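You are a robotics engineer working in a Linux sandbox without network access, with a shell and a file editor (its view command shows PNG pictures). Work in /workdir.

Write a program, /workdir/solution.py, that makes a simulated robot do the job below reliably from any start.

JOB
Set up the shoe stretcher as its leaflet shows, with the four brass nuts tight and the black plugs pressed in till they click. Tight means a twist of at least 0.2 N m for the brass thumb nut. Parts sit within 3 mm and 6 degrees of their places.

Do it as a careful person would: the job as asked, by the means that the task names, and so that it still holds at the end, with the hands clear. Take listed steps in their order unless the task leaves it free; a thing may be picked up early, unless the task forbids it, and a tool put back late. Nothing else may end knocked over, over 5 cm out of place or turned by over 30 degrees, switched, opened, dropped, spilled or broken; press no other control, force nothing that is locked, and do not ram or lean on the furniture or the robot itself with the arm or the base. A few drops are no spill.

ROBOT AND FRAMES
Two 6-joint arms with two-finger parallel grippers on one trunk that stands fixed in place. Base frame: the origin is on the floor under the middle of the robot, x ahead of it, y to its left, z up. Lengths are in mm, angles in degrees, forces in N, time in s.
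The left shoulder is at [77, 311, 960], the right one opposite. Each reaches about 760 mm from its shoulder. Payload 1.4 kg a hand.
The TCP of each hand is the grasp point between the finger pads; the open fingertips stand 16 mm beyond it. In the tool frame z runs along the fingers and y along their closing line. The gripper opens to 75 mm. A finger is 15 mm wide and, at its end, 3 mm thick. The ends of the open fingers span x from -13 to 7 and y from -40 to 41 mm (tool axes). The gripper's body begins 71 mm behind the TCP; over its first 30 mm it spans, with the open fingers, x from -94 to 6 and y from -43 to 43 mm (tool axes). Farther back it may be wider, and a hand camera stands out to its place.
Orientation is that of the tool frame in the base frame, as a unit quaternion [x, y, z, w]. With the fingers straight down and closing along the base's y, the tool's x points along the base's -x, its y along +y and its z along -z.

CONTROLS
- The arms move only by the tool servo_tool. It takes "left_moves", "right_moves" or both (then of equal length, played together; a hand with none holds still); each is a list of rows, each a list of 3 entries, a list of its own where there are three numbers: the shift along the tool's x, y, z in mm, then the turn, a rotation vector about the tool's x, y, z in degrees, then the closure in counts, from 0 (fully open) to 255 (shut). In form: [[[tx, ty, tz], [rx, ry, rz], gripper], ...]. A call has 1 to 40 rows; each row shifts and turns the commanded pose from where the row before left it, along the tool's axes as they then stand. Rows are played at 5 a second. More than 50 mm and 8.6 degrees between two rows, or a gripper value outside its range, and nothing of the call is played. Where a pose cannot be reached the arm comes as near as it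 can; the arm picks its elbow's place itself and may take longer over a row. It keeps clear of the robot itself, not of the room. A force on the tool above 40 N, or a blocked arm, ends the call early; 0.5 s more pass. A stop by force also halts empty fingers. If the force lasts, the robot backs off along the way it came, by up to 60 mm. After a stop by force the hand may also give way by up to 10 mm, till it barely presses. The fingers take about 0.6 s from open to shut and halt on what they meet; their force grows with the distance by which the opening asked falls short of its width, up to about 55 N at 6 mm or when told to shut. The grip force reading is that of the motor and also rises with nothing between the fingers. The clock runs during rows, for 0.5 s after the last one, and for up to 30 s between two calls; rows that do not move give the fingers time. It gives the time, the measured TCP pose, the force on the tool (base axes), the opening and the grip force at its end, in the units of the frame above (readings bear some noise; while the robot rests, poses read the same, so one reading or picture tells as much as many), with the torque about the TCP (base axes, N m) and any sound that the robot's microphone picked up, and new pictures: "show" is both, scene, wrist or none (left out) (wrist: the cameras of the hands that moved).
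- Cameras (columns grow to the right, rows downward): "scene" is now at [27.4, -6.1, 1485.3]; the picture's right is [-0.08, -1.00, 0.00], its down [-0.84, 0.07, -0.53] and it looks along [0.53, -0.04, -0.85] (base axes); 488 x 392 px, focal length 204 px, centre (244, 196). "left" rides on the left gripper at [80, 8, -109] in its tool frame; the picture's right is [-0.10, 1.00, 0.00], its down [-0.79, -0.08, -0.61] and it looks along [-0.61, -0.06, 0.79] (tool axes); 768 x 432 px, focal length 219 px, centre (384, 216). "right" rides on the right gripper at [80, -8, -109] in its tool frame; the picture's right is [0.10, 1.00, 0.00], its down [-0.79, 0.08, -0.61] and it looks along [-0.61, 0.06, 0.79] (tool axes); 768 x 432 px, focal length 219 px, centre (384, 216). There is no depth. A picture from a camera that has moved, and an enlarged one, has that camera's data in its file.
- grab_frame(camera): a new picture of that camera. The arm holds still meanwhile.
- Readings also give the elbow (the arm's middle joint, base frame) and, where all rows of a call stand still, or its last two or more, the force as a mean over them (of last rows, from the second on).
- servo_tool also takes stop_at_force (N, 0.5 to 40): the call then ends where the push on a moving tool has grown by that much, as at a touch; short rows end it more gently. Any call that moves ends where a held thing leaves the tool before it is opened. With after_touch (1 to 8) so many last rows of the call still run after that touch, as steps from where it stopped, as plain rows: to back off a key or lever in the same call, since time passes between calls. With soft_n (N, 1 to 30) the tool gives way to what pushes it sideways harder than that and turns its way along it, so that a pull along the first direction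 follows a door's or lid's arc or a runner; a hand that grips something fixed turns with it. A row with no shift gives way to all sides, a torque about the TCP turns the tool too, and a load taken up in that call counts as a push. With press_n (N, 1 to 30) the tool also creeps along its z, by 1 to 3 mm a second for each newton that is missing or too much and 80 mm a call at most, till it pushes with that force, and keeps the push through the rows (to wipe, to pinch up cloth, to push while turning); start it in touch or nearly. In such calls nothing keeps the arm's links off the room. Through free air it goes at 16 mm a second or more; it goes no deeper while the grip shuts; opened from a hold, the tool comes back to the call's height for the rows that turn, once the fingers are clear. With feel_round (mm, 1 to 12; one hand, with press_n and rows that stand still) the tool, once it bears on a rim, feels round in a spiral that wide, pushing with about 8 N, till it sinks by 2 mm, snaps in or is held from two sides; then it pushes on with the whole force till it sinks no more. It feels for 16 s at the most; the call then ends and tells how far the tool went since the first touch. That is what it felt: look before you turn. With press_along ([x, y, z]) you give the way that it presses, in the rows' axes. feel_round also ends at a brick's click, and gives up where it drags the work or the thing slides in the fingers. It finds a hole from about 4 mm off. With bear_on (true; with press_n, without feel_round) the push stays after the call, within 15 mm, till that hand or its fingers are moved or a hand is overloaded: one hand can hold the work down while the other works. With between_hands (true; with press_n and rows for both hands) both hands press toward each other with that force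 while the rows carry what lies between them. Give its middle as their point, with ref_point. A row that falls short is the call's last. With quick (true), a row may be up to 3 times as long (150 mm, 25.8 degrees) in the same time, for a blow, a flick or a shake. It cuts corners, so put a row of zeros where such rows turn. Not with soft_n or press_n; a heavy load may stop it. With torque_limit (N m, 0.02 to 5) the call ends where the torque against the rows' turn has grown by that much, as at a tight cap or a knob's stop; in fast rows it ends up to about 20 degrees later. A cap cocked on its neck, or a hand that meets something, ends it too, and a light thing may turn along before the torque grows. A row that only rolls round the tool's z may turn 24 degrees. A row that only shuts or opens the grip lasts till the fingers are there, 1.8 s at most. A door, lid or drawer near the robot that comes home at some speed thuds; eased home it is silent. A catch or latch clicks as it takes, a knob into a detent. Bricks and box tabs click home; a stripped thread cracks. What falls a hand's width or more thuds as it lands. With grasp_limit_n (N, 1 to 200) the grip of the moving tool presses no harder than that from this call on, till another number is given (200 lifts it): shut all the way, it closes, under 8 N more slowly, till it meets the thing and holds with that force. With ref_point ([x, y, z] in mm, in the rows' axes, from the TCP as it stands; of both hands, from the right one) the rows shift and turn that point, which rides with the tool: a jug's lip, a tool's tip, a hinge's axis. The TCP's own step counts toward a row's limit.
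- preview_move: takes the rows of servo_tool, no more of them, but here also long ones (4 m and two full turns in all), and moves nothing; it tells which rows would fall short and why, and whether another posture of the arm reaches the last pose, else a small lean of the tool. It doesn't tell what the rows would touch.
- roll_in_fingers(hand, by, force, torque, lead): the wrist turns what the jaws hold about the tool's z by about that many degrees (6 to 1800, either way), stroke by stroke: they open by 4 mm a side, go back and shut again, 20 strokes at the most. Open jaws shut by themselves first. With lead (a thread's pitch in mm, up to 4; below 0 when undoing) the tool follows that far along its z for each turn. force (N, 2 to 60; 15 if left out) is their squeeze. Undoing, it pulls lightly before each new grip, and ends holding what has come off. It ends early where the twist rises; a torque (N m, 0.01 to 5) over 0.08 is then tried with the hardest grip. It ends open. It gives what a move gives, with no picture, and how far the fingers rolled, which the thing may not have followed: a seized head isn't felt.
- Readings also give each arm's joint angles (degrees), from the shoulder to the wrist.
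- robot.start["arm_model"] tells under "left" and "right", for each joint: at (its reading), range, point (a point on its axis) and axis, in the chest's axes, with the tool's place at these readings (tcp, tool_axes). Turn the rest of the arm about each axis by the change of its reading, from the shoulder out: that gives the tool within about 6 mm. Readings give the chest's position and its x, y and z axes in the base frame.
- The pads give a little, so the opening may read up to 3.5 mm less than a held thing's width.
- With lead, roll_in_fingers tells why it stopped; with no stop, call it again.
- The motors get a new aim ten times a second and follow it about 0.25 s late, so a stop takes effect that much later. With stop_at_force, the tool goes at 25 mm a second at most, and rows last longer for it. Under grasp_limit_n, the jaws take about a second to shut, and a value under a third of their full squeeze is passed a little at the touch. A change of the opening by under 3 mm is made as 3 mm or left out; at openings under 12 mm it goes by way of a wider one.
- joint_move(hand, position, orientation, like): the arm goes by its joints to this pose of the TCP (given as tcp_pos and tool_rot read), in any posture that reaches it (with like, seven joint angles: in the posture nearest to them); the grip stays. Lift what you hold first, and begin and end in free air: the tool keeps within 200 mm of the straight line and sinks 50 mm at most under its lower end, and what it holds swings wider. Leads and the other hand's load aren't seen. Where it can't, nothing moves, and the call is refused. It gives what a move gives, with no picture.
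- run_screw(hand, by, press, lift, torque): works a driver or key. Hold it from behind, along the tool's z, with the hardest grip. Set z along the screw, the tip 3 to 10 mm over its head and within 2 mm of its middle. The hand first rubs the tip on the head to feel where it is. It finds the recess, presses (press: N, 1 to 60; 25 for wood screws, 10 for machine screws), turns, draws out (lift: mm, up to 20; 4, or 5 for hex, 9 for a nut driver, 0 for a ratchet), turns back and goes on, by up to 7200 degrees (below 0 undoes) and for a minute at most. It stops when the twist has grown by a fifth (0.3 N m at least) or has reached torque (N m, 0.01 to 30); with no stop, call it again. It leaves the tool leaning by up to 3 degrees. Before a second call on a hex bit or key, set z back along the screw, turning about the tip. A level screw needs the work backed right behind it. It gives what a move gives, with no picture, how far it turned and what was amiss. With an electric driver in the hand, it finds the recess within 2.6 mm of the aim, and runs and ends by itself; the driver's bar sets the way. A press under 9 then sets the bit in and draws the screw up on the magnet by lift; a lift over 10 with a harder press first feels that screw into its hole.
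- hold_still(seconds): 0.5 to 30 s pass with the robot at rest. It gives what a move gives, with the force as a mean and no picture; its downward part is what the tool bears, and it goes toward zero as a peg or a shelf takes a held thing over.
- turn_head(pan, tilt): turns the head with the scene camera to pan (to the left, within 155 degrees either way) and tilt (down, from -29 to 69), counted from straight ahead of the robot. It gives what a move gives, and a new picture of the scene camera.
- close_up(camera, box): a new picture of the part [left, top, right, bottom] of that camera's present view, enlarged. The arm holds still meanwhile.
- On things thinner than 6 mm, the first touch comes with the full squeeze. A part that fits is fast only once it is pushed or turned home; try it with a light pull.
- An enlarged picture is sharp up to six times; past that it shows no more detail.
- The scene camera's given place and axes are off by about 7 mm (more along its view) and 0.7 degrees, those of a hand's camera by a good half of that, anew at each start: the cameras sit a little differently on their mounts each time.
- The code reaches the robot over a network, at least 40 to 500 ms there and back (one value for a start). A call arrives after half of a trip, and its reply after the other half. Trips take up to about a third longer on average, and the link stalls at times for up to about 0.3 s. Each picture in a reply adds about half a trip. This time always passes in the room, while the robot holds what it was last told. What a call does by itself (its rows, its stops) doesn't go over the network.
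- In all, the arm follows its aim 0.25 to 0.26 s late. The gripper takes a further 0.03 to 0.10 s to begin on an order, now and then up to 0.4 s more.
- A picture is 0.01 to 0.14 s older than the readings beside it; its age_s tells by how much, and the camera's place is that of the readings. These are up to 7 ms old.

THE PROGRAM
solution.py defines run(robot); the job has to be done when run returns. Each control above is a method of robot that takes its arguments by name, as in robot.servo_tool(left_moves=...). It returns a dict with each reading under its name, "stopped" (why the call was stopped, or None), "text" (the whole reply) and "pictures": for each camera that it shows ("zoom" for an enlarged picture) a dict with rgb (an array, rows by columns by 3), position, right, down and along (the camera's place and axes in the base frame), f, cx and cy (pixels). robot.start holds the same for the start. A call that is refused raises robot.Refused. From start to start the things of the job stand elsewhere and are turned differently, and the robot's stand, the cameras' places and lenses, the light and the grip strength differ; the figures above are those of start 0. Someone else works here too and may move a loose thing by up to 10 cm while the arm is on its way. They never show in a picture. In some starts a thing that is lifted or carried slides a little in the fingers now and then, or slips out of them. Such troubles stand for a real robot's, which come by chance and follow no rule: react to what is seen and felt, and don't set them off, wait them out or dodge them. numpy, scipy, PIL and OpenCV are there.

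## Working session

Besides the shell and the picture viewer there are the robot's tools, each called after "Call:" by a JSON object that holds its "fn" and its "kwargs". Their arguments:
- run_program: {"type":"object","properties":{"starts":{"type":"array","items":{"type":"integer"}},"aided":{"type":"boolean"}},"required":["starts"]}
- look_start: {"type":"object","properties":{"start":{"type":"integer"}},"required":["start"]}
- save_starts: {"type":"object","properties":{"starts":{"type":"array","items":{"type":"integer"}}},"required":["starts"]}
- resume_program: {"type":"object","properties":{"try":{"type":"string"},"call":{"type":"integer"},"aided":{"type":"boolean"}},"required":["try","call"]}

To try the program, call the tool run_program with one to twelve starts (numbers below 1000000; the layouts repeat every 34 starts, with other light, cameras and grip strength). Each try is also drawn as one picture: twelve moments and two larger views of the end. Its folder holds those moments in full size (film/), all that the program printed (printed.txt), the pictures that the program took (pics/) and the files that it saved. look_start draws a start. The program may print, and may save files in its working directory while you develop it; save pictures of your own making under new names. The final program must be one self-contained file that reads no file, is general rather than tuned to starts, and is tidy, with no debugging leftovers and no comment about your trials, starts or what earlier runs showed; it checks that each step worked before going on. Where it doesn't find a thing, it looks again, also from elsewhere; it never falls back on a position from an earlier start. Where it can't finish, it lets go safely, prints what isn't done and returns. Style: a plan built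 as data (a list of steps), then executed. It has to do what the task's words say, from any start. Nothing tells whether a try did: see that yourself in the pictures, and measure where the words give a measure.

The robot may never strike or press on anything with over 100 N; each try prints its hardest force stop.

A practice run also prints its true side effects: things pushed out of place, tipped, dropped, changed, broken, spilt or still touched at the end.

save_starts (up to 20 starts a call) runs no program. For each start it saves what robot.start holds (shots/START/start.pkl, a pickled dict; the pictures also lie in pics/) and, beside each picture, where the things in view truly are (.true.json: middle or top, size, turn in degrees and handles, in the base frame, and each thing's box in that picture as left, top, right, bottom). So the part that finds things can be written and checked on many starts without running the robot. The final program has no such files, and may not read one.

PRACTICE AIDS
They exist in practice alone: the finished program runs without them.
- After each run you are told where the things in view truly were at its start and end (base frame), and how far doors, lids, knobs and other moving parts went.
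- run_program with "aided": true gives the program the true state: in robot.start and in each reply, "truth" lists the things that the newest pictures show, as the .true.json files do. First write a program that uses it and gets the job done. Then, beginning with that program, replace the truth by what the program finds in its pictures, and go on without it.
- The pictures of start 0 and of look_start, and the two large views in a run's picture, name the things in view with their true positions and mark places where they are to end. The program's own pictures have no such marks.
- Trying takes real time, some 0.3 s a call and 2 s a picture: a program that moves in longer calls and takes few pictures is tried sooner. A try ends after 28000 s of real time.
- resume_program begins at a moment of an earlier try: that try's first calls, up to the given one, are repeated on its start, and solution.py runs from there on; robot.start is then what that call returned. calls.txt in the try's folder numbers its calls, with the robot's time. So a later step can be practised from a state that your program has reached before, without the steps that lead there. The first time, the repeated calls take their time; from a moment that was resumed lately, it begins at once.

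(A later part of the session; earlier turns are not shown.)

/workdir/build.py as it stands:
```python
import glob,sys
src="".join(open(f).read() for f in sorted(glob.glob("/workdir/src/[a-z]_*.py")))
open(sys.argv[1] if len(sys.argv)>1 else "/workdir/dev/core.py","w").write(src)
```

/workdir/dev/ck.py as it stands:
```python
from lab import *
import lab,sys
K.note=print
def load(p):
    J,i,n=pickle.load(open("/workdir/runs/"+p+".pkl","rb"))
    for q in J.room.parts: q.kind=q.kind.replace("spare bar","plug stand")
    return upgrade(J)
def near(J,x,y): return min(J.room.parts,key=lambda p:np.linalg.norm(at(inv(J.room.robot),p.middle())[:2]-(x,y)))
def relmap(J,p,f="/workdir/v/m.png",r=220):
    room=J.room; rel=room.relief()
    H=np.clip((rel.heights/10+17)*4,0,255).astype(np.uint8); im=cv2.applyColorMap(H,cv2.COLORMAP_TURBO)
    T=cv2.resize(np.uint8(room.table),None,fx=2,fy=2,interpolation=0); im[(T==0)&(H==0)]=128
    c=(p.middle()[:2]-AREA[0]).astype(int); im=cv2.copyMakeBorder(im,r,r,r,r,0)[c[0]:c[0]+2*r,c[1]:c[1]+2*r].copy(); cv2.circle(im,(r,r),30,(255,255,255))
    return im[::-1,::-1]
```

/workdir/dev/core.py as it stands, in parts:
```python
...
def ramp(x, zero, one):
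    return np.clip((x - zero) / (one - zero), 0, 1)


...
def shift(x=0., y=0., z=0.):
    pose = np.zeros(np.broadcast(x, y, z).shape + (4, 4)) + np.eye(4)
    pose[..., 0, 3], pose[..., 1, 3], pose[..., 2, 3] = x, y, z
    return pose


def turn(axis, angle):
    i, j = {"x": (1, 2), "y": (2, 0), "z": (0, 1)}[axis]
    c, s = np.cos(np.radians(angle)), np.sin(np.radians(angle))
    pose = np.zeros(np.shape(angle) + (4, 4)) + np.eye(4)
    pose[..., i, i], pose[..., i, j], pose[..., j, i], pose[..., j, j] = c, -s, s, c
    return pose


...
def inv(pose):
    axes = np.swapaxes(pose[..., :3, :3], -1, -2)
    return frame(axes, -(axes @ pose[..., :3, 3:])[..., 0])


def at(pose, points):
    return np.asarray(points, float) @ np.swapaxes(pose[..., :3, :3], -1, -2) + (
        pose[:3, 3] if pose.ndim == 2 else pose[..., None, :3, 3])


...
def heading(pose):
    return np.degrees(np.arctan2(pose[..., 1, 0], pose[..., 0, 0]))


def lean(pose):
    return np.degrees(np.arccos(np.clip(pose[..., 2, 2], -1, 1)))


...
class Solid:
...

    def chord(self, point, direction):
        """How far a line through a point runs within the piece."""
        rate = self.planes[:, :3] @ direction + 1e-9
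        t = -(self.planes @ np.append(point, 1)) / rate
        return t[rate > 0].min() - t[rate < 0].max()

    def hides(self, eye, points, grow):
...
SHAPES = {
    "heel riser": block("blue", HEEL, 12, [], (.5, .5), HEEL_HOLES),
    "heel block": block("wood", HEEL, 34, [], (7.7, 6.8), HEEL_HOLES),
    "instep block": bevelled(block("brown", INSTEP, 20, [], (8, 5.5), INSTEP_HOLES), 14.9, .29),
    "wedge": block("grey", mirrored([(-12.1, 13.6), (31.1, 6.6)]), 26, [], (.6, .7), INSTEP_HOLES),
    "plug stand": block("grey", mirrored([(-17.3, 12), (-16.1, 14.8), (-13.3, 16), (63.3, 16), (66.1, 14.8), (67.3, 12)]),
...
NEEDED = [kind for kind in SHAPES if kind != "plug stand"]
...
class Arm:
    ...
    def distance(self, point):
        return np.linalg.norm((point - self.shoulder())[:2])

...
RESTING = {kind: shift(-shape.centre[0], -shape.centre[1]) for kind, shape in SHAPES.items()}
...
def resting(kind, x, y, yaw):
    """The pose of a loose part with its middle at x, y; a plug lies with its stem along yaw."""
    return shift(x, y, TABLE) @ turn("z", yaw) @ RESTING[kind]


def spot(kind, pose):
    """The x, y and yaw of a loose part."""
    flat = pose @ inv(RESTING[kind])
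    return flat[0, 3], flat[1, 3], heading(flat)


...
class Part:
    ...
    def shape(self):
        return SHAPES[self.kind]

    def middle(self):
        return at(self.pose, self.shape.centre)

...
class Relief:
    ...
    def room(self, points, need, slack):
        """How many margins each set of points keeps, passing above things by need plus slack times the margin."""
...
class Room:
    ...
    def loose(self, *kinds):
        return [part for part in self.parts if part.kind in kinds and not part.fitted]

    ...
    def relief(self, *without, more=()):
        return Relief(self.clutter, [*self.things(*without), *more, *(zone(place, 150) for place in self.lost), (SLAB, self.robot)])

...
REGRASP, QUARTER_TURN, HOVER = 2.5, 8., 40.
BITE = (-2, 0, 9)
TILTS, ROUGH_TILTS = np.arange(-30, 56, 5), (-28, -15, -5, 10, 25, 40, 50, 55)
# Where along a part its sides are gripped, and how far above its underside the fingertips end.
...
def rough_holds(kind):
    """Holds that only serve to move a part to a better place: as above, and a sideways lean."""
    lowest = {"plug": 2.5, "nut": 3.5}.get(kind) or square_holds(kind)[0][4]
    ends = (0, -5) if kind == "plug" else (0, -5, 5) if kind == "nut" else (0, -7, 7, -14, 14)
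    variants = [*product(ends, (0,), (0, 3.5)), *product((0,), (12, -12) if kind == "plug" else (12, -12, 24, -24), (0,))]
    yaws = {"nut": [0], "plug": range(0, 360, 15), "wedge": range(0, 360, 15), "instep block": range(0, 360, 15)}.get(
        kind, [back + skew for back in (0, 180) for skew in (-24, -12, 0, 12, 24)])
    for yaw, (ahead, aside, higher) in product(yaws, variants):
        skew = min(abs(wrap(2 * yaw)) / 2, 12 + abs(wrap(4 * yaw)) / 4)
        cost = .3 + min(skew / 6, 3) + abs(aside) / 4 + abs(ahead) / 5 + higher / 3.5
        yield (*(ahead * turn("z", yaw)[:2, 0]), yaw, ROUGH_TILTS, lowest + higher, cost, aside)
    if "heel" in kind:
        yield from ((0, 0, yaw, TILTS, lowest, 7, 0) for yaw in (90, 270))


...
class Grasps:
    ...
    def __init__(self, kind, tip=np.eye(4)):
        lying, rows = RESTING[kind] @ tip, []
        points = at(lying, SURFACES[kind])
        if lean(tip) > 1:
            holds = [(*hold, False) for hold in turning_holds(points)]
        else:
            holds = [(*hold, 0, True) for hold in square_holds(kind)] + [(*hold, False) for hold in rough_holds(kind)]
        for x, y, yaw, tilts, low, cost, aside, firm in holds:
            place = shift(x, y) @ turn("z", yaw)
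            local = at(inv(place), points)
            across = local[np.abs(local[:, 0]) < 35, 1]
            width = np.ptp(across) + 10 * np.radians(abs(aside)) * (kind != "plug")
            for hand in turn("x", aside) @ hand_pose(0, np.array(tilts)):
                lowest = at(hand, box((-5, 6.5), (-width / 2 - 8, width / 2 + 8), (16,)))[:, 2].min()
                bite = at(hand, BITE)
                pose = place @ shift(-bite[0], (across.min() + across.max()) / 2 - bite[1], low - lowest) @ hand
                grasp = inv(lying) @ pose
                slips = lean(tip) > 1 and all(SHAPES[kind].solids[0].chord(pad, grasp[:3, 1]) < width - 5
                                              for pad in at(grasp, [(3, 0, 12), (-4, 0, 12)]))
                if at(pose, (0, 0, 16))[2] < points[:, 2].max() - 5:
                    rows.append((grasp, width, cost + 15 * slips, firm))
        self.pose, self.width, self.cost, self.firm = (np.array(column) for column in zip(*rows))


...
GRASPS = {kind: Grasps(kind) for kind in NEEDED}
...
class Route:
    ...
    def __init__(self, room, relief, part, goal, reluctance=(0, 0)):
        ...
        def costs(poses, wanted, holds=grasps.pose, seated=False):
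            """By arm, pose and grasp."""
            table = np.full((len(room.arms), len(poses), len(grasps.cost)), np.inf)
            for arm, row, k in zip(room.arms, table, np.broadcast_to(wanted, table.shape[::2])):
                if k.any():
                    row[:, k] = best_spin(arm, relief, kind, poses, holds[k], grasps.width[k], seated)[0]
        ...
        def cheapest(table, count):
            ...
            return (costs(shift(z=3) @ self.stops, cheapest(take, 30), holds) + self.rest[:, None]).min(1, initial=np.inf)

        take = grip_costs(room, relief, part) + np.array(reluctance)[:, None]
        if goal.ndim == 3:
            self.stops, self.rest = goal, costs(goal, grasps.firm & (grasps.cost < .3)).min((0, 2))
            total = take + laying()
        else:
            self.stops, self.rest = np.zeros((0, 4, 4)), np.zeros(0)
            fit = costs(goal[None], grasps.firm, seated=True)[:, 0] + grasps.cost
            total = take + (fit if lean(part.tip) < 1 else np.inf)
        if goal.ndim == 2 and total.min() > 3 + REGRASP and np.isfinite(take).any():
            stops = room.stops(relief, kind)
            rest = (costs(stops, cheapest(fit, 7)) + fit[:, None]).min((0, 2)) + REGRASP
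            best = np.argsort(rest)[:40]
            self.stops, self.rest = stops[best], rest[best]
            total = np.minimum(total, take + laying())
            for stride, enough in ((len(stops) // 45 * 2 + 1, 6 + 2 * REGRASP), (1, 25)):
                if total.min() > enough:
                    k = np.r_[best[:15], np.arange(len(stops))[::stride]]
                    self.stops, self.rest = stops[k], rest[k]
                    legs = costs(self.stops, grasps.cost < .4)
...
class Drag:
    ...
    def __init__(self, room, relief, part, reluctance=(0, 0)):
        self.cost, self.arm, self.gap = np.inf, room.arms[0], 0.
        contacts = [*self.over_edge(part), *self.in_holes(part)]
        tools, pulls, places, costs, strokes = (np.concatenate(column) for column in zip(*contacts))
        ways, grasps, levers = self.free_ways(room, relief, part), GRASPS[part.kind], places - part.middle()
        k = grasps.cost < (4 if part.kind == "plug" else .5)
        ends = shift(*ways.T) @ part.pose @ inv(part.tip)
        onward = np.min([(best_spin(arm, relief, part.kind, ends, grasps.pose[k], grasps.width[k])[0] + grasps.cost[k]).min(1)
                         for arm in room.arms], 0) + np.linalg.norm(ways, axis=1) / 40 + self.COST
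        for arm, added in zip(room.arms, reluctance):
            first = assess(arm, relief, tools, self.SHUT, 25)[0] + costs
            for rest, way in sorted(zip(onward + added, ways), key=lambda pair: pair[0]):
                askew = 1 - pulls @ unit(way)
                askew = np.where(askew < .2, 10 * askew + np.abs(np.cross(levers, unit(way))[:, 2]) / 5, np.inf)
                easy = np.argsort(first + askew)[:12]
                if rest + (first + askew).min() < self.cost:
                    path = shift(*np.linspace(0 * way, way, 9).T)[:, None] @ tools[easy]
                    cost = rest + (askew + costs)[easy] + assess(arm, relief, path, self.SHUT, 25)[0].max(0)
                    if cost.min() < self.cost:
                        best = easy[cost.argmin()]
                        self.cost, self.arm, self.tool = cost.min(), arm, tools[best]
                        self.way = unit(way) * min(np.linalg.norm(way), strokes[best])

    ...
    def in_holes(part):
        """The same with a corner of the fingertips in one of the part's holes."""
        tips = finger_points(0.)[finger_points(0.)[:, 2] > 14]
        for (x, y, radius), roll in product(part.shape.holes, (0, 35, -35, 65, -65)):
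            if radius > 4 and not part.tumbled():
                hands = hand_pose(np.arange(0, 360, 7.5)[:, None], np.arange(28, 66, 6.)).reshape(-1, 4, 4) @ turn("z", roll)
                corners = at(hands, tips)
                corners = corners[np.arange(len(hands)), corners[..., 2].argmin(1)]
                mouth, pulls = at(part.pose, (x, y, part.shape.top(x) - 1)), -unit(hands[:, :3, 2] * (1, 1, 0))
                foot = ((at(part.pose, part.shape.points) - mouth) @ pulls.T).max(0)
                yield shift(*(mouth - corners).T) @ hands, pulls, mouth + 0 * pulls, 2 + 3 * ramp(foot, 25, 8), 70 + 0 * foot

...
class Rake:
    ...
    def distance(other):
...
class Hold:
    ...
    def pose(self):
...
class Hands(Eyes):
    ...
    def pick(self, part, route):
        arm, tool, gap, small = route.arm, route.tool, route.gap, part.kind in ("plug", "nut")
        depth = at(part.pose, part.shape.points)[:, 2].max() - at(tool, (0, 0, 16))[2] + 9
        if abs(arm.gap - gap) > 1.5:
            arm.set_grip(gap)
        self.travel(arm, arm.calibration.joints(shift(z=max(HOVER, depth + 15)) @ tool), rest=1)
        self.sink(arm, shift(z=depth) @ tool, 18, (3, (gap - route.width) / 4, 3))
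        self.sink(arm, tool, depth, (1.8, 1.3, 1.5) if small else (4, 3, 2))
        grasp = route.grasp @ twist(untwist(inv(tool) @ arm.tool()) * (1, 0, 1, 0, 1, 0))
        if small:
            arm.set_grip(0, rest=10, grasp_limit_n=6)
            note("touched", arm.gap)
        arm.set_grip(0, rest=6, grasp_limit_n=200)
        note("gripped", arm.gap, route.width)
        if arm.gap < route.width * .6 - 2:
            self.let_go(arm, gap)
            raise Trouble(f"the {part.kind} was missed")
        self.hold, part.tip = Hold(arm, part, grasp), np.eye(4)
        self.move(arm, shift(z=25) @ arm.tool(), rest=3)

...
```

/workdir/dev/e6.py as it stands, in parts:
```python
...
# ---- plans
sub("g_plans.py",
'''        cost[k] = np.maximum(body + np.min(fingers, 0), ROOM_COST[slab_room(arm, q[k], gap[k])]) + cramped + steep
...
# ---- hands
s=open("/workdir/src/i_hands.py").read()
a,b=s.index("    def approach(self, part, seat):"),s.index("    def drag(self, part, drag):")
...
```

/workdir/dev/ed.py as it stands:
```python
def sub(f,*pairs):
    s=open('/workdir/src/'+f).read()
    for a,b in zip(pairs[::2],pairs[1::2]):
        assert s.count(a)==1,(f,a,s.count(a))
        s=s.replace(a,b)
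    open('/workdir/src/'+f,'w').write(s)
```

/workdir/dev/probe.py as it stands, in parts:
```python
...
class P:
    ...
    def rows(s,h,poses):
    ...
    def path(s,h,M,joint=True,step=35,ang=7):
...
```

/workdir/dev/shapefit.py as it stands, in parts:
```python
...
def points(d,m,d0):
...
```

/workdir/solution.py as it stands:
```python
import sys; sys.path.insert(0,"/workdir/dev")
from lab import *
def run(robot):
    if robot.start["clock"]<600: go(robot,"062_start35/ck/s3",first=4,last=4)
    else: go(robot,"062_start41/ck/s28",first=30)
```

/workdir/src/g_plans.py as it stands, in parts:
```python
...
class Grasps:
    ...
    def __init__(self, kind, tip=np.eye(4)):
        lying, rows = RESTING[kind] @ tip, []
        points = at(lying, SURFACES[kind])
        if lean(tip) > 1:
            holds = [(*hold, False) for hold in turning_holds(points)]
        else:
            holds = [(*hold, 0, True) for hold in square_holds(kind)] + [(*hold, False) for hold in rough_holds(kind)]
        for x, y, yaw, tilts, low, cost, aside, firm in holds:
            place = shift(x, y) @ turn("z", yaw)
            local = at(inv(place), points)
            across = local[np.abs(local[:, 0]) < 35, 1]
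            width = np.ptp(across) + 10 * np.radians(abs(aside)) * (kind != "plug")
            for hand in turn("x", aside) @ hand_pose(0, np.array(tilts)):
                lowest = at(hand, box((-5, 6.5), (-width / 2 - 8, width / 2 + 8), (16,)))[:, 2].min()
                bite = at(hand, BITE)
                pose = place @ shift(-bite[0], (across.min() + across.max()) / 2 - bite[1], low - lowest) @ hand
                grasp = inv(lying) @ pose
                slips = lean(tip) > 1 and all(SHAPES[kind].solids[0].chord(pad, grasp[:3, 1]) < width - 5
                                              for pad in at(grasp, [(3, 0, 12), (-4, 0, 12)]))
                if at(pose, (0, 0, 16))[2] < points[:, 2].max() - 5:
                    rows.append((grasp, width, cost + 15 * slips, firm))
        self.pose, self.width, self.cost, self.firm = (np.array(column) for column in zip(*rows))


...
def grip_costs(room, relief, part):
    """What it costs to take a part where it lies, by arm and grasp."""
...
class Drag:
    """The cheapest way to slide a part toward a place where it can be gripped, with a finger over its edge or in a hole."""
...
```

```bash
cd /workdir && cat > /tmp/e1.py <<'E'
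import sys,re; sys.path.insert(0,"/workdir/dev")
from ed import sub
sub("g_plans.py",
'''                slips = lean(tip) > 1 and all(SHAPES[kind].solids[0].chord(pad, grasp[:3, 1]) < width - 5
                                              for pad in at(grasp, [(3, 0, 12), (-4, 0, 12)]))
                if at(pose, (0, 0, 16))[2] < points[:, 2].max() - 5:
                    rows.append((grasp, width, cost + 15 * slips, firm))
''','''                # The part slips away if it is much wider elsewhere than between the pads.
                pads = at(grasp, PAD) + np.multiply.outer((0, -3, 3), (inv(lying) @ place)[:3, 0])[:, None]
                chords = SHAPES[kind].solids[0].chords(pads, grasp[:3, 1]).max(1)
                slips = chords[0] < width - 5 if lean(tip) > 1 else ramp(chords.max() - chords[0], 1.2, 2.2) * (not firm)
                if at(pose, (0, 0, 16))[2] < points[:, 2].max() - 5:
                    rows.append((grasp, width, cost + 15 * slips, firm))
''',
'''BITE = (-2, 0, 9)
''','''BITE, PAD = (-2, 0, 9), [(4, 0, 13), (-4, 0, 13), (4, 0, 5), (-9, 0, 5)]
''',
'''k = grasps.cost < (4 if part.kind == "plug" else .5)''','''k = grasps.cost < 4''')
sub("a_geometry.py",
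'''    def chord(self, point, direction):
        """How far a line through a point runs within the piece."""
        rate = self.planes[:, :3] @ direction + 1e-9
        t = -(self.planes @ np.append(point, 1)) / rate
        return t[rate > 0].min() - t[rate < 0].max()
''','''    def chords(self, points, direction):
        """How far a line through each point runs within the piece."""
        rate = self.planes[:, :3] @ direction + 1e-9
        t = -(points @ self.planes[:, :3].T + self.planes[:, 3]) / rate
        return t[..., rate > 0].min(-1) - t[..., rate < 0].max(-1)
''')
E
cp dev/core.py /tmp/core_old.py; python3 /tmp/e1.py; python3 build.py; cd dev; cat > /tmp/t3.py <<'E'
import sys,time; sys.path.insert(0,"/workdir/dev"); sys.path.insert(0,"/tmp")
import core_old as O
t=time.time()
from ck import *
print(time.time()-t)
for k in NEEDED:
    d=GRASPS[k].cost-O.GRASPS[k].cost; print(k,len(d),(d>1).sum(),(d>7).sum(),(GRASPS[k].cost<4).sum())
for k in ("instep block","plug","nut","heel block","wedge"):
    G=GRASPS[k]; d=G.cost-O.GRASPS[k].cost; P=RESTING[k]@G.pose; b=at(P,[BITE])[:,0]; yaw=np.round(heading(P@turn("z",90))-90)%360
    ahead=np.round(b[:,0]*np.cos(np.radians(yaw))+b[:,1]*np.sin(np.radians(yaw)))
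    m=(np.abs(P[:,2,1])<.01)&~G.firm&(np.abs(lean(P)-130)<1)
    print(k)
    for y in np.unique(yaw[m])[:13]:
        i=np.flatnonzero(m&(yaw==y)); print("  ",y,[(int(ahead[j]),round(d[j])) for j in i])
E
python3 /tmp/t3.py
```

```text
1.0855388641357422
heel riser 470 16 0 256
heel block 1220 10 0 536
instep block 2232 565 435 471
wedge 2552 982 644 574
left inner toe 1232 0 0 572
right inner toe 1232 0 0 572
left outer toe 1232 2 1 572
right outer toe 1232 2 1 572
plug 1157 284 232 309
nut 119 0 0 119
instep block
   0.0 [(0, 0), (0, 0), (-7, 0), (-7, 0), (7, 0), (7, 0), (-14, 0), (-14, 0), (14, 0), (14, 0)]
   15.0 [(0, 0), (0, 0), (-7, 0), (-7, 0), (7, 0), (7, 0), (-14, 0), (-14, 0), (14, 0), (14, 0)]
   30.0 [(0, 0), (0, 0), (-7, 0), (-7, 0), (7, 0), (7, 0), (-14, 15), (-14, 15), (14, 5), (14, 15)]
   45.0 [(0, 0), (0, 0), (-7, 0), (-7, 15), (7, 0), (7, 1), (-14, 15), (-14, 0), (14, 1), (14, 15)]
   60.0 [(0, 0), (0, 0), (-7, 1), (-7, 15), (7, 0), (7, 0), (-14, 15), (-14, 15), (14, 15), (14, 15)]
   75.0 [(0, 0), (0, 0), (-7, 0), (-7, 0), (7, 0), (7, 0), (-14, 3), (-14, 15), (14, 2), (14, 2)]
   90.0 [(0, 0), (0, 0), (-7, 0), (-7, 0), (7, 0), (7, 0), (-14, 14), (-14, 14), (14, 8), (14, 8)]
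   105.0 [(0, 0), (0, 0), (-7, 0), (-7, 0), (7, 0), (7, 0), (-14, 13), (-14, 13), (14, 0), (14, 15)]
   120.0 [(0, 0), (0, 0), (-7, 0), (-7, 0), (7, 0), (7, 9), (-14, 15), (-14, 15), (14, 12), (14, 15)]
   135.0 [(0, 0), (0, 0), (-7, 0), (-7, 7), (7, 0), (7, 15), (-14, 15), (-14, 15), (14, 15), (14, 0)]
   150.0 [(0, 0), (0, 0), (-7, 0), (-7, 10), (7, 0), (7, 0), (-14, 15), (-14, 15), (14, 0), (14, 0)]
   165.0 [(0, 0), (0, 0), (-7, 0), (-7, 0), (7, 0), (7, 0), (-14, 0), (-14, 5), (14, 0), (14, 0)]
   180.0 [(0, 0), (0, 0), (-7, 0), (-7, 0), (7, 0), (7, 0), (-14, 0), (-14, 2), (14, 0), (14, 0)]
plug
   0.0 [(0, 0), (0, 0), (-5, 0), (-5, 15)]
   15.0 [(0, 0), (0, 0), (-5, 0), (-5, 15)]
   30.0 [(0, 0), (0, 0), (-5, 0), (-5, 15)]
   45.0 [(0, 0), (0, 0), (-5, 1), (-5, 15)]
   60.0 [(0, 0), (0, 0), (-5, 0), (-5, 0)]
   75.0 [(0, 0), (0, 0), (-5, 0), (-5, 0)]
   90.0 [(0, 0), (0, 0), (-5, 0), (-5, 0)]
   105.0 [(0, 0), (0, 0), (-5, 0), (-5, 2)]
   120.0 [(0, 0), (0, 0), (-5, 0), (-5, 9)]
   135.0 [(0, 10), (0, 15), (-5, 15), (-5, 0)]
   150.0 [(0, 12), (0, 15), (-5, 2), (-5, 0)]
   165.0 [(0, 0), (0, 0), (-5, 0), (-5, 8)]
   180.0 [(0, 0), (0, 0), (-5, 0), (-5, 15)]
nut
   0.0 [(0, 0), (-5, 0), (5, 0)]
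heel block
   0.0 [(0, 0), (0, 0), (-7, 0), (-7, 0), (7, 0), (7, 0), (-14, 0), (-14, 0), (14, 0), (14, 0)]
   12.0 [(0, 0), (0, 0), (-7, 0), (-7, 0), (7, 0), (7, 0), (-14, 0), (-14, 0), (14, 0), (14, 0)]
   24.0 [(0, 0), (0, 0), (-7, 0), (-7, 0), (7, 0), (7, 0), (-14, 1), (-14, 1), (14, 0), (14, 0)]
   90.0 [(0, 0)]
   156.0 [(0, 0), (0, 0), (-7, 0), (-7, 0), (7, 0), (7, 0), (-14, 0), (-14, 0), (14, 0), (14, 0)]
   168.0 [(0, 0), (0, 0), (-7, 0), (-7, 0), (7, 0), (7, 0), (-14, 0), (-14, 0), (14, 0), (14, 0)]
   180.0 [(0, 0), (0, 0), (-7, 0), (-7, 0), (7, 0), (7, 0), (-14, 0), (-14, 0), (14, 0), (14, 0)]
   192.0 [(0, 0), (0, 0), (-7, 0), (-7, 0), (7, 0), (7, 0), (-14, 0), (-14, 0), (14, 0), (14, 0)]
   204.0 [(0, 0), (0, 0), (-7, 0), (-7, 0), (7, 0), (7, 0), (-14, 0), (-14, 0), (14, 0), (14, 0)]
   270.0 [(0, 0)]
   336.0 [(0, 0), (0, 0), (-7, 0), (-7, 0), (7, 0), (7, 0), (-14, 1), (-14, 1), (14, 0), (14, 0)]
   348.0 [(0, 0), (0, 0), (-7, 0), (-7, 0), (7, 0), (7, 0), (-14, 0), (-14, 0), (14, 0), (14, 0)]
wedge
   0.0 [(0, 0), (0, 0), (-7, 0), (-7, 0), (7, 0), (7, 0), (-14, 0), (-14, 0), (14, 0), (14, 0)]
   15.0 [(0, 0), (0, 0), (-7, 0), (-7, 0), (7, 0), (7, 0), (-14, 0), (-14, 0), (14, 0), (14, 0)]
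   30.0 [(0, 2), (0, 2), (-7, 2), (-7, 2), (7, 2), (7, 2), (-14, 0), (-14, 0), (14, 2), (14, 2)]
   45.0 [(0, 0), (0, 0), (-7, 12), (-7, 12), (7, 12), (7, 12), (-14, 15), (-14, 15), (14, 12), (14, 12)]
   60.0 [(0, 15), (0, 15), (-7, 15), (-7, 15), (7, 0), (7, 0), (-14, 15), (-14, 15), (14, 15), (14, 15)]
   75.0 [(0, 0), (0, 0), (-7, 15), (-7, 15), (7, 0), (7, 0), (-14, 15), (-14, 15), (14, 0), (14, 0)]
   90.0 [(0, 0), (0, 0), (-7, 0), (-7, 0), (7, 0), (7, 0), (-14, 15), (-14, 15), (14, 15), (14, 15)]
   105.0 [(0, 0), (0, 0), (-7, 0), (-7, 0), (7, 0), (7, 0), (-14, 15), (-14, 15), (14, 15), (14, 15)]
   120.0 [(0, 0), (0, 0), (-7, 0), (-7, 0), (7, 0), (7, 0), (-14, 15), (-14, 15), (14, 15), (14, 15)]
   135.0 [(0, 0), (0, 0), (-7, 12), (-7, 12), (7, 0), (7, 0), (-14, 12), (-14, 12), (14, 3), (14, 3)]
   150.0 [(0, 2), (0, 2), (-7, 2), (-7, 2), (7, 0), (7, 0), (-14, 2), (-14, 2), (14, 2), (14, 2)]
   165.0 [(0, 0), (0, 0), (-7, 0), (-7, 0), (7, 0), (7, 0), (-14, 0), (-14, 0), (14, 0), (14, 0)]
   180.0 [(0, 0), (0, 0), (-7, 0), (-7, 0), (7, 0), (7, 0), (-14, 0), (-14, 0), (14, 0), (14, 0)]
```

```bash
cd /workdir && cat > /tmp/e1.py <<'E'
import sys,re; sys.path.insert(0,"/workdir/dev")
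from ed import sub
sub("g_plans.py",'''* (not firm)
''','''* rough
''','''            local = at(inv(place), points)
''','''            local, rough = at(inv(place), points), not firm and kind != "plug"
''')
E
python3 /tmp/e1.py; python3 build.py; cd dev;  cat > /tmp/t1.py <<'E'
import sys,time; sys.path.insert(0,"/workdir/dev")
from ck import *
J=load("062_start35/ck/s3"); room=J.room; arm=J.arms[1]
p=min(room.parts,key=lambda p:np.linalg.norm(p.middle()[:2]-(209,-325)))
x,y,yaw=spot(p.kind,p.pose)
for d in ((1.6,-3.8,0),(23.7,-6.6,-24.8),(36,2,-25)):
    p.pose=resting(p.kind,x+d[0],y+d[1],yaw+d[2]); rel=room.relief(p)
    g=grip_costs(room,rel,p)[1]; print(g.min())
    t=time.time(); D=Drag(room,rel,p); print("drag",D.cost,getattr(D,"way",None),time.time()-t)
p=room.loose("left inner toe")[0]; t=time.time(); D=Drag(room,room.relief(p),p); print("drag",D.cost,getattr(D,"way",None),time.time()-t)
E
python3 /tmp/t1.py
```

```text
23.183947460971712
drag 19.375092430039036 [-67.6  18.1   0. ] 0.3044111728668213
inf
drag 20.161989170707745 [-67.6  18.1   0. ] 0.2452542781829834
inf
drag 20.78308142574347 [-67.6  18.1   0. ] 0.23480963706970215
drag 14.494436599925029 [-24.1  -6.5   0. ] 0.41092777252197266
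```

Call:
{"fn": "resume_program", "kwargs": {"try": "062_start35", "call": 51}}

```text
start 35: the program ran to its end; ended at 904 s after 405 calls; force stops 0; side effects: none; picture: runs/064_start35/film.png
truly, at the start (base frame, mm): left outer toe half middle [598.0, 266.0, 753.0], turned -98.0 degrees; left inner toe half middle [592.0, 187.0, 753.0], turned -83.0 degrees; spreader wedge middle [474.0, 276.0, 753.0], turned 43.0 degrees; instep block middle [355.0, 452.0, 750.0], turned -5.0 degrees; heel riser middle [335.0, -16.0, 746.0], turned 180.0 degrees; heel block middle [357.0, 216.0, 757.0], turned -16.0 degrees; right outer toe half middle [515.0, -236.0, 753.0], turned -83.0 degrees; right inner toe half middle [601.0, -128.0, 753.0], turned -100.0 degrees; spreader wedge middle [761.0, -218.0, 753.0], turned 83.0 degrees; instep block middle [733.0, -294.0, 750.0], turned 24.0 degrees; heel riser middle [454.0, -134.0, 746.0], turned -161.0 degrees; heel block middle [572.0, -362.0, 757.0], turned -3.0 degrees; pressure plug middle [342.0, 149.0, 749.0], turned 177.0 degrees; pressure plug middle [687.0, 360.0, 749.0], turned 82.0 degrees; brass thumb nut middle [387.0, 304.0, 747.0], turned -24.0 degrees; brass thumb nut middle [469.0, 169.0, 747.0], turned 61.0 degrees
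truly, at the end (base frame, mm): left outer toe half middle [598.0, 266.0, 753.0], turned -98.0 degrees; left inner toe half middle [592.0, 187.0, 753.0], turned -83.0 degrees; spreader wedge middle [474.0, 276.0, 753.0], turned 43.0 degrees; instep block middle [355.0, 452.0, 750.0], turned -5.0 degrees; heel riser middle [335.0, -16.0, 746.0], turned 180.0 degrees; heel block middle [357.0, 216.0, 757.0], turned -16.0 degrees; right outer toe half middle [472.0, -244.0, 753.0], turned -129.0 degrees; right inner toe half middle [601.0, -128.0, 753.0], turned -100.0 degrees; spreader wedge middle [535.0, -167.0, 753.0], turned 171.0 degrees; instep block middle [360.0, -139.0, 750.0], turned 50.0 degrees; heel riser middle [454.0, -134.0, 746.0], turned -161.0 degrees; heel block middle [572.0, -362.0, 757.0], turned -3.0 degrees; pressure plug middle [687.0, 360.0, 749.0], turned 82.0 degrees; brass thumb nut middle [387.0, 304.0, 747.0], turned -24.0 degrees; brass thumb nut middle [469.0, 169.0, 747.0], turned 61.0 degrees; pressure plug middle [793.0, -375.0, 749.0], turned -133.0 degrees
rake in what lies out of reach: the instep block was missed
rake in what lies out of reach: the wedge was missed
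rake in what lies out of reach: stopped in row 6 (right hand): the held thing left the tool; the commanded pose is now the measured one
rake in what lies out of reach: the right outer toe could not be held the right way
rake in what lies out of reach: stopped in row 7 (right hand): the held thing left the tool; the commanded pose is now the measured one
rake in what lies out of reach: stopped in row 6 (right hand): the held thing left the tool; the commanded pose is now the measured one
DONE
```

```bash
cd /workdir; grep -v " sink \| rival " runs/064_start35/notes.txt | head -90 | cut -c1-200
```

```text
52 travel missed [13.7 -2.5 -2.6  0.   2.9  0.3]
55 loose plug 0.91 0.91 4.79 0.00 [ 0.4 -3.   1.6]
55 route instep block right 19.53 [-67.6  18.1   0. ] None
58 loose instep block 0.96 1.00 6.13 0.00 [ 0.4 -3.9 -0.3]
58 route instep block right 19.38 [-67.6  18.1   0. ] None
65 drag from [-0.4 -0.1 -1.8] [-10.3   0.1   3.3]
66 dragged None [-77.7  14.3 -15.8] [ 8.2 -1.  -2.3]
67 route instep block right 6.38 None False
70 loose instep block 0.00 0.00 0.00 0.00 [0. 0. 0.]
72 loose instep block 0.00 0.00 0.00 0.00 [ 0.  0. -0.]
73 round [(2.0, 0, array([ 72.5, -11.5,   0. ]))]
74 loose instep block 0.97 1.00 6.16 0.00 [-0.7 -0.2  0.1]
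74 route instep block right 13.41 None False
77 loose instep block 0.92 1.00 6.01 0.00 [ 0.3 -1.2  0.3]
77 route instep block right 13.50 None False
85 gripped 0.00 68.34
87 TROUBLE rake in what lies out of reach the instep block was missed
89 loose plug 0.97 0.97 5.13 0.00 [ 2.5 -1.5  0.1]
89 route instep block right 16.50 None False
92 loose instep block 0.03 0.00 0.17 0.00 [5.4 4.5 3. ]
94 loose instep block 0.20 0.00 1.22 0.00 [22.2  0.3  9.5]
95 round [(1.89, 0, array([32.6, -2.3,  0. ]))]
96 loose instep block 0.96 1.00 5.79 0.00 [-0.6 -0.1  0.2]
96 route instep block right 21.38 [-60.6 -35.    0. ] None
99 loose instep block 0.99 1.00 6.07 0.00 [-1.  -0.2 -0.3]
99 route instep block right 21.29 [-60.6 -35.    0. ] None
105 drag from [ 0.   0.7 -2.7] [-11.9   1.2   4.1]
106 dragged None [-58.4 -32.    0.5] [ 8.1  0.8 -0.2]
107 route instep block right 6.64 None False
109 travel missed [17.5 -2.2 13.2  0.7  1.7 -1. ]
112 loose instep block 0.93 1.00 4.96 0.00 [3.7 0.6 1.5]
112 route instep block right 6.95 None False
126 gripped 62.60 64.40
127 set down 1.44 1.74 [-164. -172.  140.]
129 laid [ 1.3  0.   3.6 -0.2 -0.2 -0.1] [-3.  -1.6  5.2]
131 route wedge right 18.80 [-67.6 -18.1   0. ] None
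134 loose wedge 0.85 1.00 5.69 0.00 [-0.5 -4.   0.7]
134 route wedge right 18.32 [-67.6 -18.1   0. ] None
140 drag from [-0.4 -0.3 -2.1] [-9.9 -0.7  4. ]
141 dragged None [-68.6 -14.3  -0.5] [ 7.6  1.8 -0.8]
142 route wedge right 5.60 None True
145 loose wedge 0.91 1.00 5.80 0.00 [ 7.   3.  -4.7]
145 route wedge right 7.40 None False
150 gripped 20.60 39.09
152 TROUBLE rake in what lies out of reach the wedge was missed
154 loose plug 0.91 0.91 4.74 0.00 [-0.9 -0.  -0.2]
154 route right outer toe right 10.81 None True
157 loose right outer toe 0.99 0.95 4.47 0.00 [ 0.6 -1.7  0.1]
157 route right outer toe right 10.81 None True
161 gripped 41.00 42.52
163 held right outer toe 0.99 0.97 [ 0.4 -0.4 -0.3 -0.3  0.1  0.1]
163 held right outer toe 0.99 0.95 [ 0.4 -0.4 -0.3 -0.2  0.1  0.1]
163 held right outer toe 0.98 0.93 [ 0.4 -0.4 -0.3 -0.3  0.1  0.1]
163 fit cost inf
163 set down 0.21 10.61 [ -22. -266.   20.]
165 laid [ 2.2 -0.9  3.1  0.1  0.4  0.2] [ 0.3 -0.9  3.3]
167 route right outer toe right 10.80 None True
170 loose right outer toe 0.99 0.93 4.53 0.00 [ 0.2 -0.  -0.3]
170 route right outer toe right 10.80 None True
174 gripped 41.50 42.52
176 held right outer toe 0.97 0.90 [ 0.6 -0.3 -0.4 -0.1  0.2  0.1]
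176 held right outer toe 0.97 0.90 [ 0.6 -0.3 -0.4 -0.1  0.2  0.1]
176 held right outer toe 0.97 0.90 [ 0.7 -0.3 -0.4 -0.1  0.3  0.1]
176 fit cost inf
176 set down 0.20 10.60 [ -22. -266.  -20.]
178 laid [ 1.5  2.2  3.9  0.1  0.4 -0.3] [-0.1  0.5  3.3]
180 route right outer toe right 10.80 None True
183 loose right outer toe 1.00 1.00 4.60 0.00 [ 0.7  0.4 -0.3]
183 route right outer toe right 10.80 None True
187 gripped 41.30 42.52
189 held right outer toe 1.00 1.00 [-0.7 -0.2 -0.4  0.7  0.2 -0. ]
189 held right outer toe 1.00 1.00 [-0.7 -0.2 -0.3  0.7  0.2 -0. ]
189 held right outer toe 1.00 1.00 [-0.7 -0.2 -0.4  0.7  0.2 -0. ]
189 fit cost inf
189 set down 0.31 10.71 [ -22. -266.  -20.]
191 laid [ 0.9  1.7  3.8  0.   0.3 -0.1] [0.4 0.6 3.4]
193 route right outer toe right 10.80 None True
196 loose right outer toe 1.00 1.00 4.61 0.00 [ 0.2 -0.2 -0.1]
196 route right outer toe right 10.80 None True
200 gripped 41.30 42.52
202 held right outer toe 1.00 1.00 [-0.6 -0.1 -0.5  0.6  0.2  0.3]
202 held right outer toe 1.00 1.00 [-0.6 -0.1 -0.5  0.6  0.2  0.3]
202 held right outer toe 1.00 1.00 [-0.6 -0.1 -0.5  0.6  0.2  0.3]
202 fit cost inf
202 set down 0.38 10.78 [ -22. -266.  -20.]
204 laid [ 1.2  1.2  3.9  0.1  0.3 -0.1] [-0.6  0.6  2.8]
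206 route right outer toe right 10.80 None True
209 loose right outer toe 1.00 1.00 4.60 0.00 [ 0.3  0.1 -0.1]
209 route right outer toe right 10.80 None True
213 gripped 41.30 42.52
```

```bash
cd /workdir; grep -v " sink \| rival \| held " runs/064_start35/notes.txt | tail -n +76 | cut -c1-170; sed -n '/^5[89] \|^6[0-9] /p' runs/064_start35/notes.txt | grep sink
```

```text
209 loose right outer toe 1.00 1.00 4.60 0.00 [ 0.3  0.1 -0.1]
209 route right outer toe right 10.80 None True
213 gripped 41.30 42.52
215 fit cost inf
215 set down 0.20 10.60 [ -22. -266.  -20.]
234 newcomers lost [ -23.1 -263.7]
236 loose plug 0.96 0.96 5.08 0.00 [-1.1 -1.2 -0.1]
236 route right outer toe right 10.69 None True
239 loose right outer toe 1.00 1.00 4.58 0.00 [ 1.4 -2.1  0.1]
239 route right outer toe right 10.69 None True
245 gripped 41.30 42.52
247 fit cost inf
247 set down 0.21 10.49 [ -22. -266.    0.]
249 laid [ 1.2 -2.6  3.6  0.1  0.3  0.2] [-0.1 -0.6  3.2]
251 route right outer toe right 10.68 None True
254 loose right outer toe 1.00 0.98 4.56 0.00 [-0.1  0.  -0.3]
254 route right outer toe right 10.68 None True
258 gripped 41.30 42.52
260 fit cost inf
260 set down 0.20 10.48 [ -22. -266.  -20.]
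262 laid [ 0.6  0.7  3.8  0.4  0.2 -0.2] [-0.6  1.   2.9]
264 route right outer toe right 10.68 None True
267 loose right outer toe 1.00 1.00 4.62 0.00 [-0.2 -0.3 -0.1]
267 route right outer toe right 10.68 None True
271 gripped 41.30 42.52
273 fit cost inf
273 set down 0.20 10.48 [ -22. -266.  -20.]
275 laid [ 0.8  0.1  3.9  0.   0.1 -0.1] [1.4 0.9 4. ]
277 route right outer toe right 10.68 None True
280 loose right outer toe 1.00 1.00 4.60 0.00 [ 0.  -0.1 -0.1]
280 route right outer toe right 10.68 None True
284 gripped 41.30 42.52
286 fit cost inf
286 set down 0.20 10.48 [ -22. -266.  -20.]
288 laid [ 1.8 -0.8  3.8  0.2  0.4 -0. ] [-1.   0.2  3.4]
290 route right outer toe right 10.68 None True
293 loose right outer toe 1.00 1.00 4.62 0.00 [ 0.2  0.1 -0.1]
293 route right outer toe right 10.68 None True
297 gripped 41.50 42.52
299 fit cost inf
299 set down 0.26 10.54 [ -22. -266.  -20.]
301 laid [ 0.2 -0.4  3.6  0.2  0.4 -0.1] [ 0.7 -0.3  3.1]
303 route right outer toe right 10.68 None True
306 loose right outer toe 1.00 1.00 4.58 0.00 [ 0.6  0.2 -0.1]
306 route right outer toe right 10.68 None True
310 gripped 41.30 42.52
312 fit cost inf
312 set down 0.22 10.50 [ -22. -266.  -20.]
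314 laid [ 0.2  0.1  4.  -0.1 -0.1 -0.1] [ 1.8 -0.3  4.5]
316 route right outer toe right 10.68 None True
319 loose right outer toe 1.00 1.00 4.59 0.00 [0.5 0.4 0.1]
319 route right outer toe right 10.68 None True
323 gripped 41.50 42.52
325 fit cost inf
325 set down 0.20 10.48 [ -22. -266.  -20.]
327 laid [ 0.5 -0.3  3.7  0.   0.1 -0.1] [2.3 0.  4.3]
329 route right outer toe right 10.68 None True
332 loose right outer toe 1.00 1.00 4.61 0.00 [0.1 0.5 0. ]
332 route right outer toe right 10.68 None True
336 gripped 41.30 42.52
338 fit cost inf
338 set down 0.20 10.48 [ -22. -266.  -20.]
340 laid [-0.2  0.2  3.8  0.   0.  -0. ] [ 1.1 -0.1  3.9]
344 loose plug 0.88 0.88 4.61 0.00 [ 0.2  1.  -0.1]
344 route wedge right 8.36 None False
347 loose wedge 0.94 1.00 5.64 0.00 [   4.2   -2.3 -334.3]
347 route wedge right 5.91 None False
354 gripped 21.40 27.20
355 set down 1.01 1.39 [  10. -204. -100.]
357 laid [ 0.2 -1.   2.2  0.  -0.3 -0.2] [-0.5 -0.2  3.6]
359 route right outer toe right 10.95 None True
362 loose right outer toe 0.98 0.92 4.19 0.00 [-0.8  0.4  0.1]
362 route right outer toe right 10.95 None True
366 gripped 41.00 42.52
368 fit cost inf
368 set down 0.33 10.62 [ -50. -268.  -40.]
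370 laid [ 1.1 -1.3  3.3  0.3  0.1  0.3] [-0.9 -1.   3.6]
372 route right outer toe right 10.69 None True
375 loose right outer toe 0.98 0.91 4.57 0.00 [-0.5 -1.  -0.4]
375 route right outer toe right 10.69 None True
379 gripped 41.30 42.52
398 newcomers [ 191.2 -159.5] [-54.7 589.3] lost [ -51.2 -269.4]
400 loose plug 0.97 0.97 5.05 0.00 [-0.4 -0.5 -0.1]
400 route right outer toe right 11.46 None True
403 loose right outer toe 0.99 0.95 4.63 0.00 [ 0.3 -2.3 -0.1]
403 route right outer toe right 11.46 None True
407 gripped 41.00 42.52
426 newcomers [ -46. -274.] lost [ -52.8 -276.6]
455 loose plug 0.94 0.94 4.92 0.00 [-0.6 -0.3 -0.2]
455 STEP 4 rake in what lies out of reach True clock 896 cpu 68
455 CHECKPOINT s4
62 sink [-1.5 -2.1 -3.9] [0. 0. 0.]
64 sink [ 0.1  0.1 -0.8] [-1.4  0.3 -2.2]
```

```bash
cd /workdir; sed -n '/^7[7-9] \|^8[0-7] \|^11[2-9] \|^12[0-6] /p' runs/064_start35/notes.txt | cut -c1-150; cd dev; cat > /tmp/t1.py <<'E'
import sys,time; sys.path.insert(0,"/workdir/dev")
from ck import *
J=load("062_start35/ck/s3"); room=J.room; arm=J.arms[1]
p=min(room.parts,key=lambda p:np.linalg.norm(p.middle()[:2]-(209,-325)))
x,y,yaw=spot(p.kind,p.pose)
for d in ((0.4-77.7+72.5-.4,-3.9+14.3-11.5-1.4,0),):
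    p.pose=resting(p.kind,x+d[0],y+d[1],yaw+d[2]); rel=room.relief(p)
    g=grip_costs(room,rel,p)[1]; k=np.argsort(g)[:8]; G=GRASPS[p.kind]
    print(arm.distance(p.middle())); print(np.c_[g[k],G.cost[k],G.width[k],180-lean(G.pose[k]),at(p.pose@G.pose[k],[BITE])[:,0]-p.middle(),heading(G.pose[k]@turn("z",90))-90])
    for j in k[:3]:
        gr=G.pose[j]; pads=at(gr,PAD); print(pads, p.shape.solids[0].chords(pads,gr[:3,1]))
E
python3 /tmp/t1.py
```

```text
77 rival [139.9]
77 loose instep block 0.92 1.00 6.01 0.00 [ 0.3 -1.2  0.3]
77 route instep block right 13.50 None False
79 sink [0.1 2.1 0.5] [0. 0. 0.]
81 sink [ 0.4 -0.1  0.3] [0.1 1.2 0.3]
82 sink [ 5.3 -0.1  7.9] [0.3 1.1 0.4]
84 sink [-0.1 -0.8 -1.7] [1.5 1.  1.6]
85 gripped 0.00 68.34
87 TROUBLE rake in what lies out of reach the instep block was missed
112 rival [132.8]
112 loose instep block 0.93 1.00 4.96 0.00 [3.7 0.6 1.5]
112 route instep block right 6.95 None False
114 sink [-2.4 -1.2 -3.2] [0. 0. 0.]
116 sink [-1.2 -0.4 -1.2] [-1.5 -0.1 -1.8]
117 sink [2.3 1.1 4. ] [-1.9 -0.1 -2.2]
119 sink [2.3 1.5 4.2] [-1.2 -0.  -1. ]
121 sink [2.6 1.6 5.3] [-0.4  0.1  0.2]
123 sink [3.3 1.5 5.5] [0.5 0.3 1.4]
125 sink [ 0.6 -0.2  1.5] [1.6 0.3 2.6]
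126 gripped 62.60 64.40
696.2215328222358
[[  11.     5.1   68.3   50.    -7.    -0.1    4.  -120. ]
 [  12.     6.1   68.3   50.    -7.    -0.1    7.5 -120. ]
 [  21.5    4.3   68.3   55.    -0.1   -0.7    7.5 -120. ]
 [  22.6    6.1   68.3   55.    -7.    -0.1    7.5 -120. ]
 [  24.2    4.3   67.7   55.    -0.4   -1.1    7.5 -135. ]
 [  24.7   21.1   68.3   50.   -14.     0.6    4.  -120. ]
 [  25.6   22.1   68.3   50.   -14.     0.6    7.5 -120. ]
 [  36.1   17.1   68.3   55.     6.9   -1.3    7.5 -120. ]]
[[17.2  7.1  6.8]
 [14.6  2.6 13. ]
 [20.3 12.4 12. ]
 [16.1  5.2 21.9]] [ 6.6e+01  6.2e+01  5.6e+01 -1.9e+09]
[[17.2  7.1 10.3]
 [14.6  2.6 16.5]
 [20.3 12.4 15.5]
 [16.1  5.2 25.4]] [ 6.6e+01  4.7e+01  4.1e+01 -5.4e+09]
[[13.4  0.5 10.3]
 [11.1 -3.5 16.8]
 [16.7  6.2 14.9]
 [12.9 -0.3 25.5]] [ 6.7e+01  4.8e+01  5.2e+01 -5.5e+09]
```

```bash
cd /workdir && cat > /tmp/e1.py <<'E'
import sys,re; sys.path.insert(0,"/workdir/dev")
from ed import sub
sub("g_plans.py",
'''        yield (*(ahead * turn("z", yaw)[:2, 0]), yaw, ROUGH_TILTS, lowest + higher, cost, aside)
''','''        if kind != "instep block" or ahead >= 0 or skew <= 15:
            yield (*(ahead * turn("z", yaw)[:2, 0]), yaw, ROUGH_TILTS, lowest + higher, cost, aside)
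''',
'''            fit = costs(goal[None], grasps.firm, seated=True)[:, 0] + grasps.cost
''','''            fit = costs(goal[None], grasps.firm, seated=True)[:, 0] + grasps.cost
''',
'''            rest = (costs(stops, cheapest(fit, 7)) + fit[:, None]).min((0, 2)) + REGRASP''',
'''            rest = (costs(stops, cheapest(fit, 7)) + grasps.cost + fit[:, None]).min((0, 2)) + REGRASP''',
'''yield shift(*(mouth - corners).T) @ hands''','''yield shift(*(mouth - 1.5 * pulls - corners).T) @ hands''')
sub("i_hands.py",
'''        if arm.gap < route.width * .6 - 2:''','''        if arm.gap < .6 * min(route.width, GRASPS[part.kind].width.min()) - 2:''')
E
python3 /tmp/e1.py; python3 build.py; cd dev; python3 -c "
from core import *
print({k:round(g.width.min(),1) for k,g in GRASPS.items()})"; cd ..; sed -i 's/first=4,last=4/first=4/' solution.py
```

```text
{'heel riser': np.float64(58.0), 'heel block': np.float64(58.0), 'instep block': np.float64(58.4), 'wedge': np.float64(26.6), 'left inner toe': np.float64(35.8), 'right inner toe': np.float64(35.8), 'left outer toe': np.float64(40.0), 'right outer toe': np.float64(40.0), 'plug': np.float64(18.2), 'nut': np.float64(27.0)}
```

Call:
{"fn": "resume_program", "kwargs": {"try": "062_start35", "call": 51}}

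```text
start 35: the program ran to its end; ended at 2610 s after 998 calls; force stops 0; side effects: none; picture: runs/065_start35/film.png
truly, at the start (base frame, mm): left outer toe half middle [598.0, 266.0, 753.0], turned -98.0 degrees; left inner toe half middle [592.0, 187.0, 753.0], turned -83.0 degrees; spreader wedge middle [474.0, 276.0, 753.0], turned 43.0 degrees; instep block middle [355.0, 452.0, 750.0], turned -5.0 degrees; heel riser middle [335.0, -16.0, 746.0], turned 180.0 degrees; heel block middle [357.0, 216.0, 757.0], turned -16.0 degrees; right outer toe half middle [515.0, -236.0, 753.0], turned -83.0 degrees; right inner toe half middle [601.0, -128.0, 753.0], turned -100.0 degrees; spreader wedge middle [761.0, -218.0, 753.0], turned 83.0 degrees; instep block middle [733.0, -294.0, 750.0], turned 24.0 degrees; heel riser middle [454.0, -134.0, 746.0], turned -161.0 degrees; heel block middle [572.0, -362.0, 757.0], turned -3.0 degrees; pressure plug middle [342.0, 149.0, 749.0], turned 177.0 degrees; pressure plug middle [687.0, 360.0, 749.0], turned 82.0 degrees; brass thumb nut middle [387.0, 304.0, 747.0], turned -24.0 degrees; brass thumb nut middle [469.0, 169.0, 747.0], turned 61.0 degrees
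truly, at the end (base frame, mm): left outer toe half middle [598.0, 266.0, 753.0], turned -98.0 degrees; left inner toe half middle [592.0, 187.0, 753.0], turned -83.0 degrees; spreader wedge middle [526.0, 96.0, 771.0], turned -90.0 degrees; instep block middle [355.0, 452.0, 750.0], turned -5.0 degrees; heel riser middle [427.0, -36.0, 764.0], turned -90.0 degrees; heel block middle [357.0, 216.0, 757.0], turned -16.0 degrees; right outer toe half middle [669.0, -322.0, 753.0], turned -49.0 degrees; right inner toe half middle [601.0, -128.0, 753.0], turned -100.0 degrees; spreader wedge middle [980.0, -287.0, 761.0], turned -101.0 degrees; instep block middle [362.0, -145.0, 750.0], turned 29.0 degrees; heel riser middle [426.0, 96.0, 764.0], turned -90.0 degrees; heel block middle [440.0, 231.0, 757.0], turned -48.0 degrees; pressure plug middle [342.0, 149.0, 749.0], turned 177.0 degrees; brass thumb nut middle [387.0, 304.0, 747.0], turned -24.0 degrees; brass thumb nut middle [469.0, 169.0, 747.0], turned 61.0 degrees; pressure plug middle [403.0, -272.0, 749.0], turned 151.0 degrees
rake in what lies out of reach: the hand did not get to its place
rake in what lies out of reach: the wedge was missed
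rake in what lies out of reach: stopped in row 5 (right hand): the held thing left the tool; the commanded pose is now the measured one
rake in what lies out of reach: the right outer toe was missed
rake in what lies out of reach: the right outer toe could not be held the right way
rake in what lies out of reach: the plug is not seen where it was
fit the spreader wedge (left stretcher): stopped in row 7 (left hand): the held thing left the tool; the commanded pose is now the measured one
fit the spreader wedge (right stretcher): the wedge is not seen where it was
/workdir/dev/core.py:937: RuntimeWarning: invalid value encountered in divide
  weights = holes / holes.sum() - 3 * (body > cv2.dilate(holes, disc(2))) / body.sum()
fit the spreader wedge (right stretcher): the wedge is not seen where it was
fit the spreader wedge (right stretcher): the wedge is not seen where it was
fit the spreader wedge (right stretcher): the wedge is not seen where it was
fit the spreader wedge (right stretcher): the wedge is not seen where it was
fit the spreader wedge (right stretcher): the wedge is not seen where it was
fit the spreader wedge (right stretcher): the wedge was missed
fit the spreader wedge (right stretcher): the wedge was missed
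fit the spreader wedge (right stretcher): the wedge was missed
fit the spreader wedge (right stretcher): the wedge is not seen where it was
fit the spreader wedge (right stretcher): the wedge was missed
fit the spreader wedge (right stretcher): the wedge was missed
FAILED 8 fit the spreader wedge (right stretcher)
```

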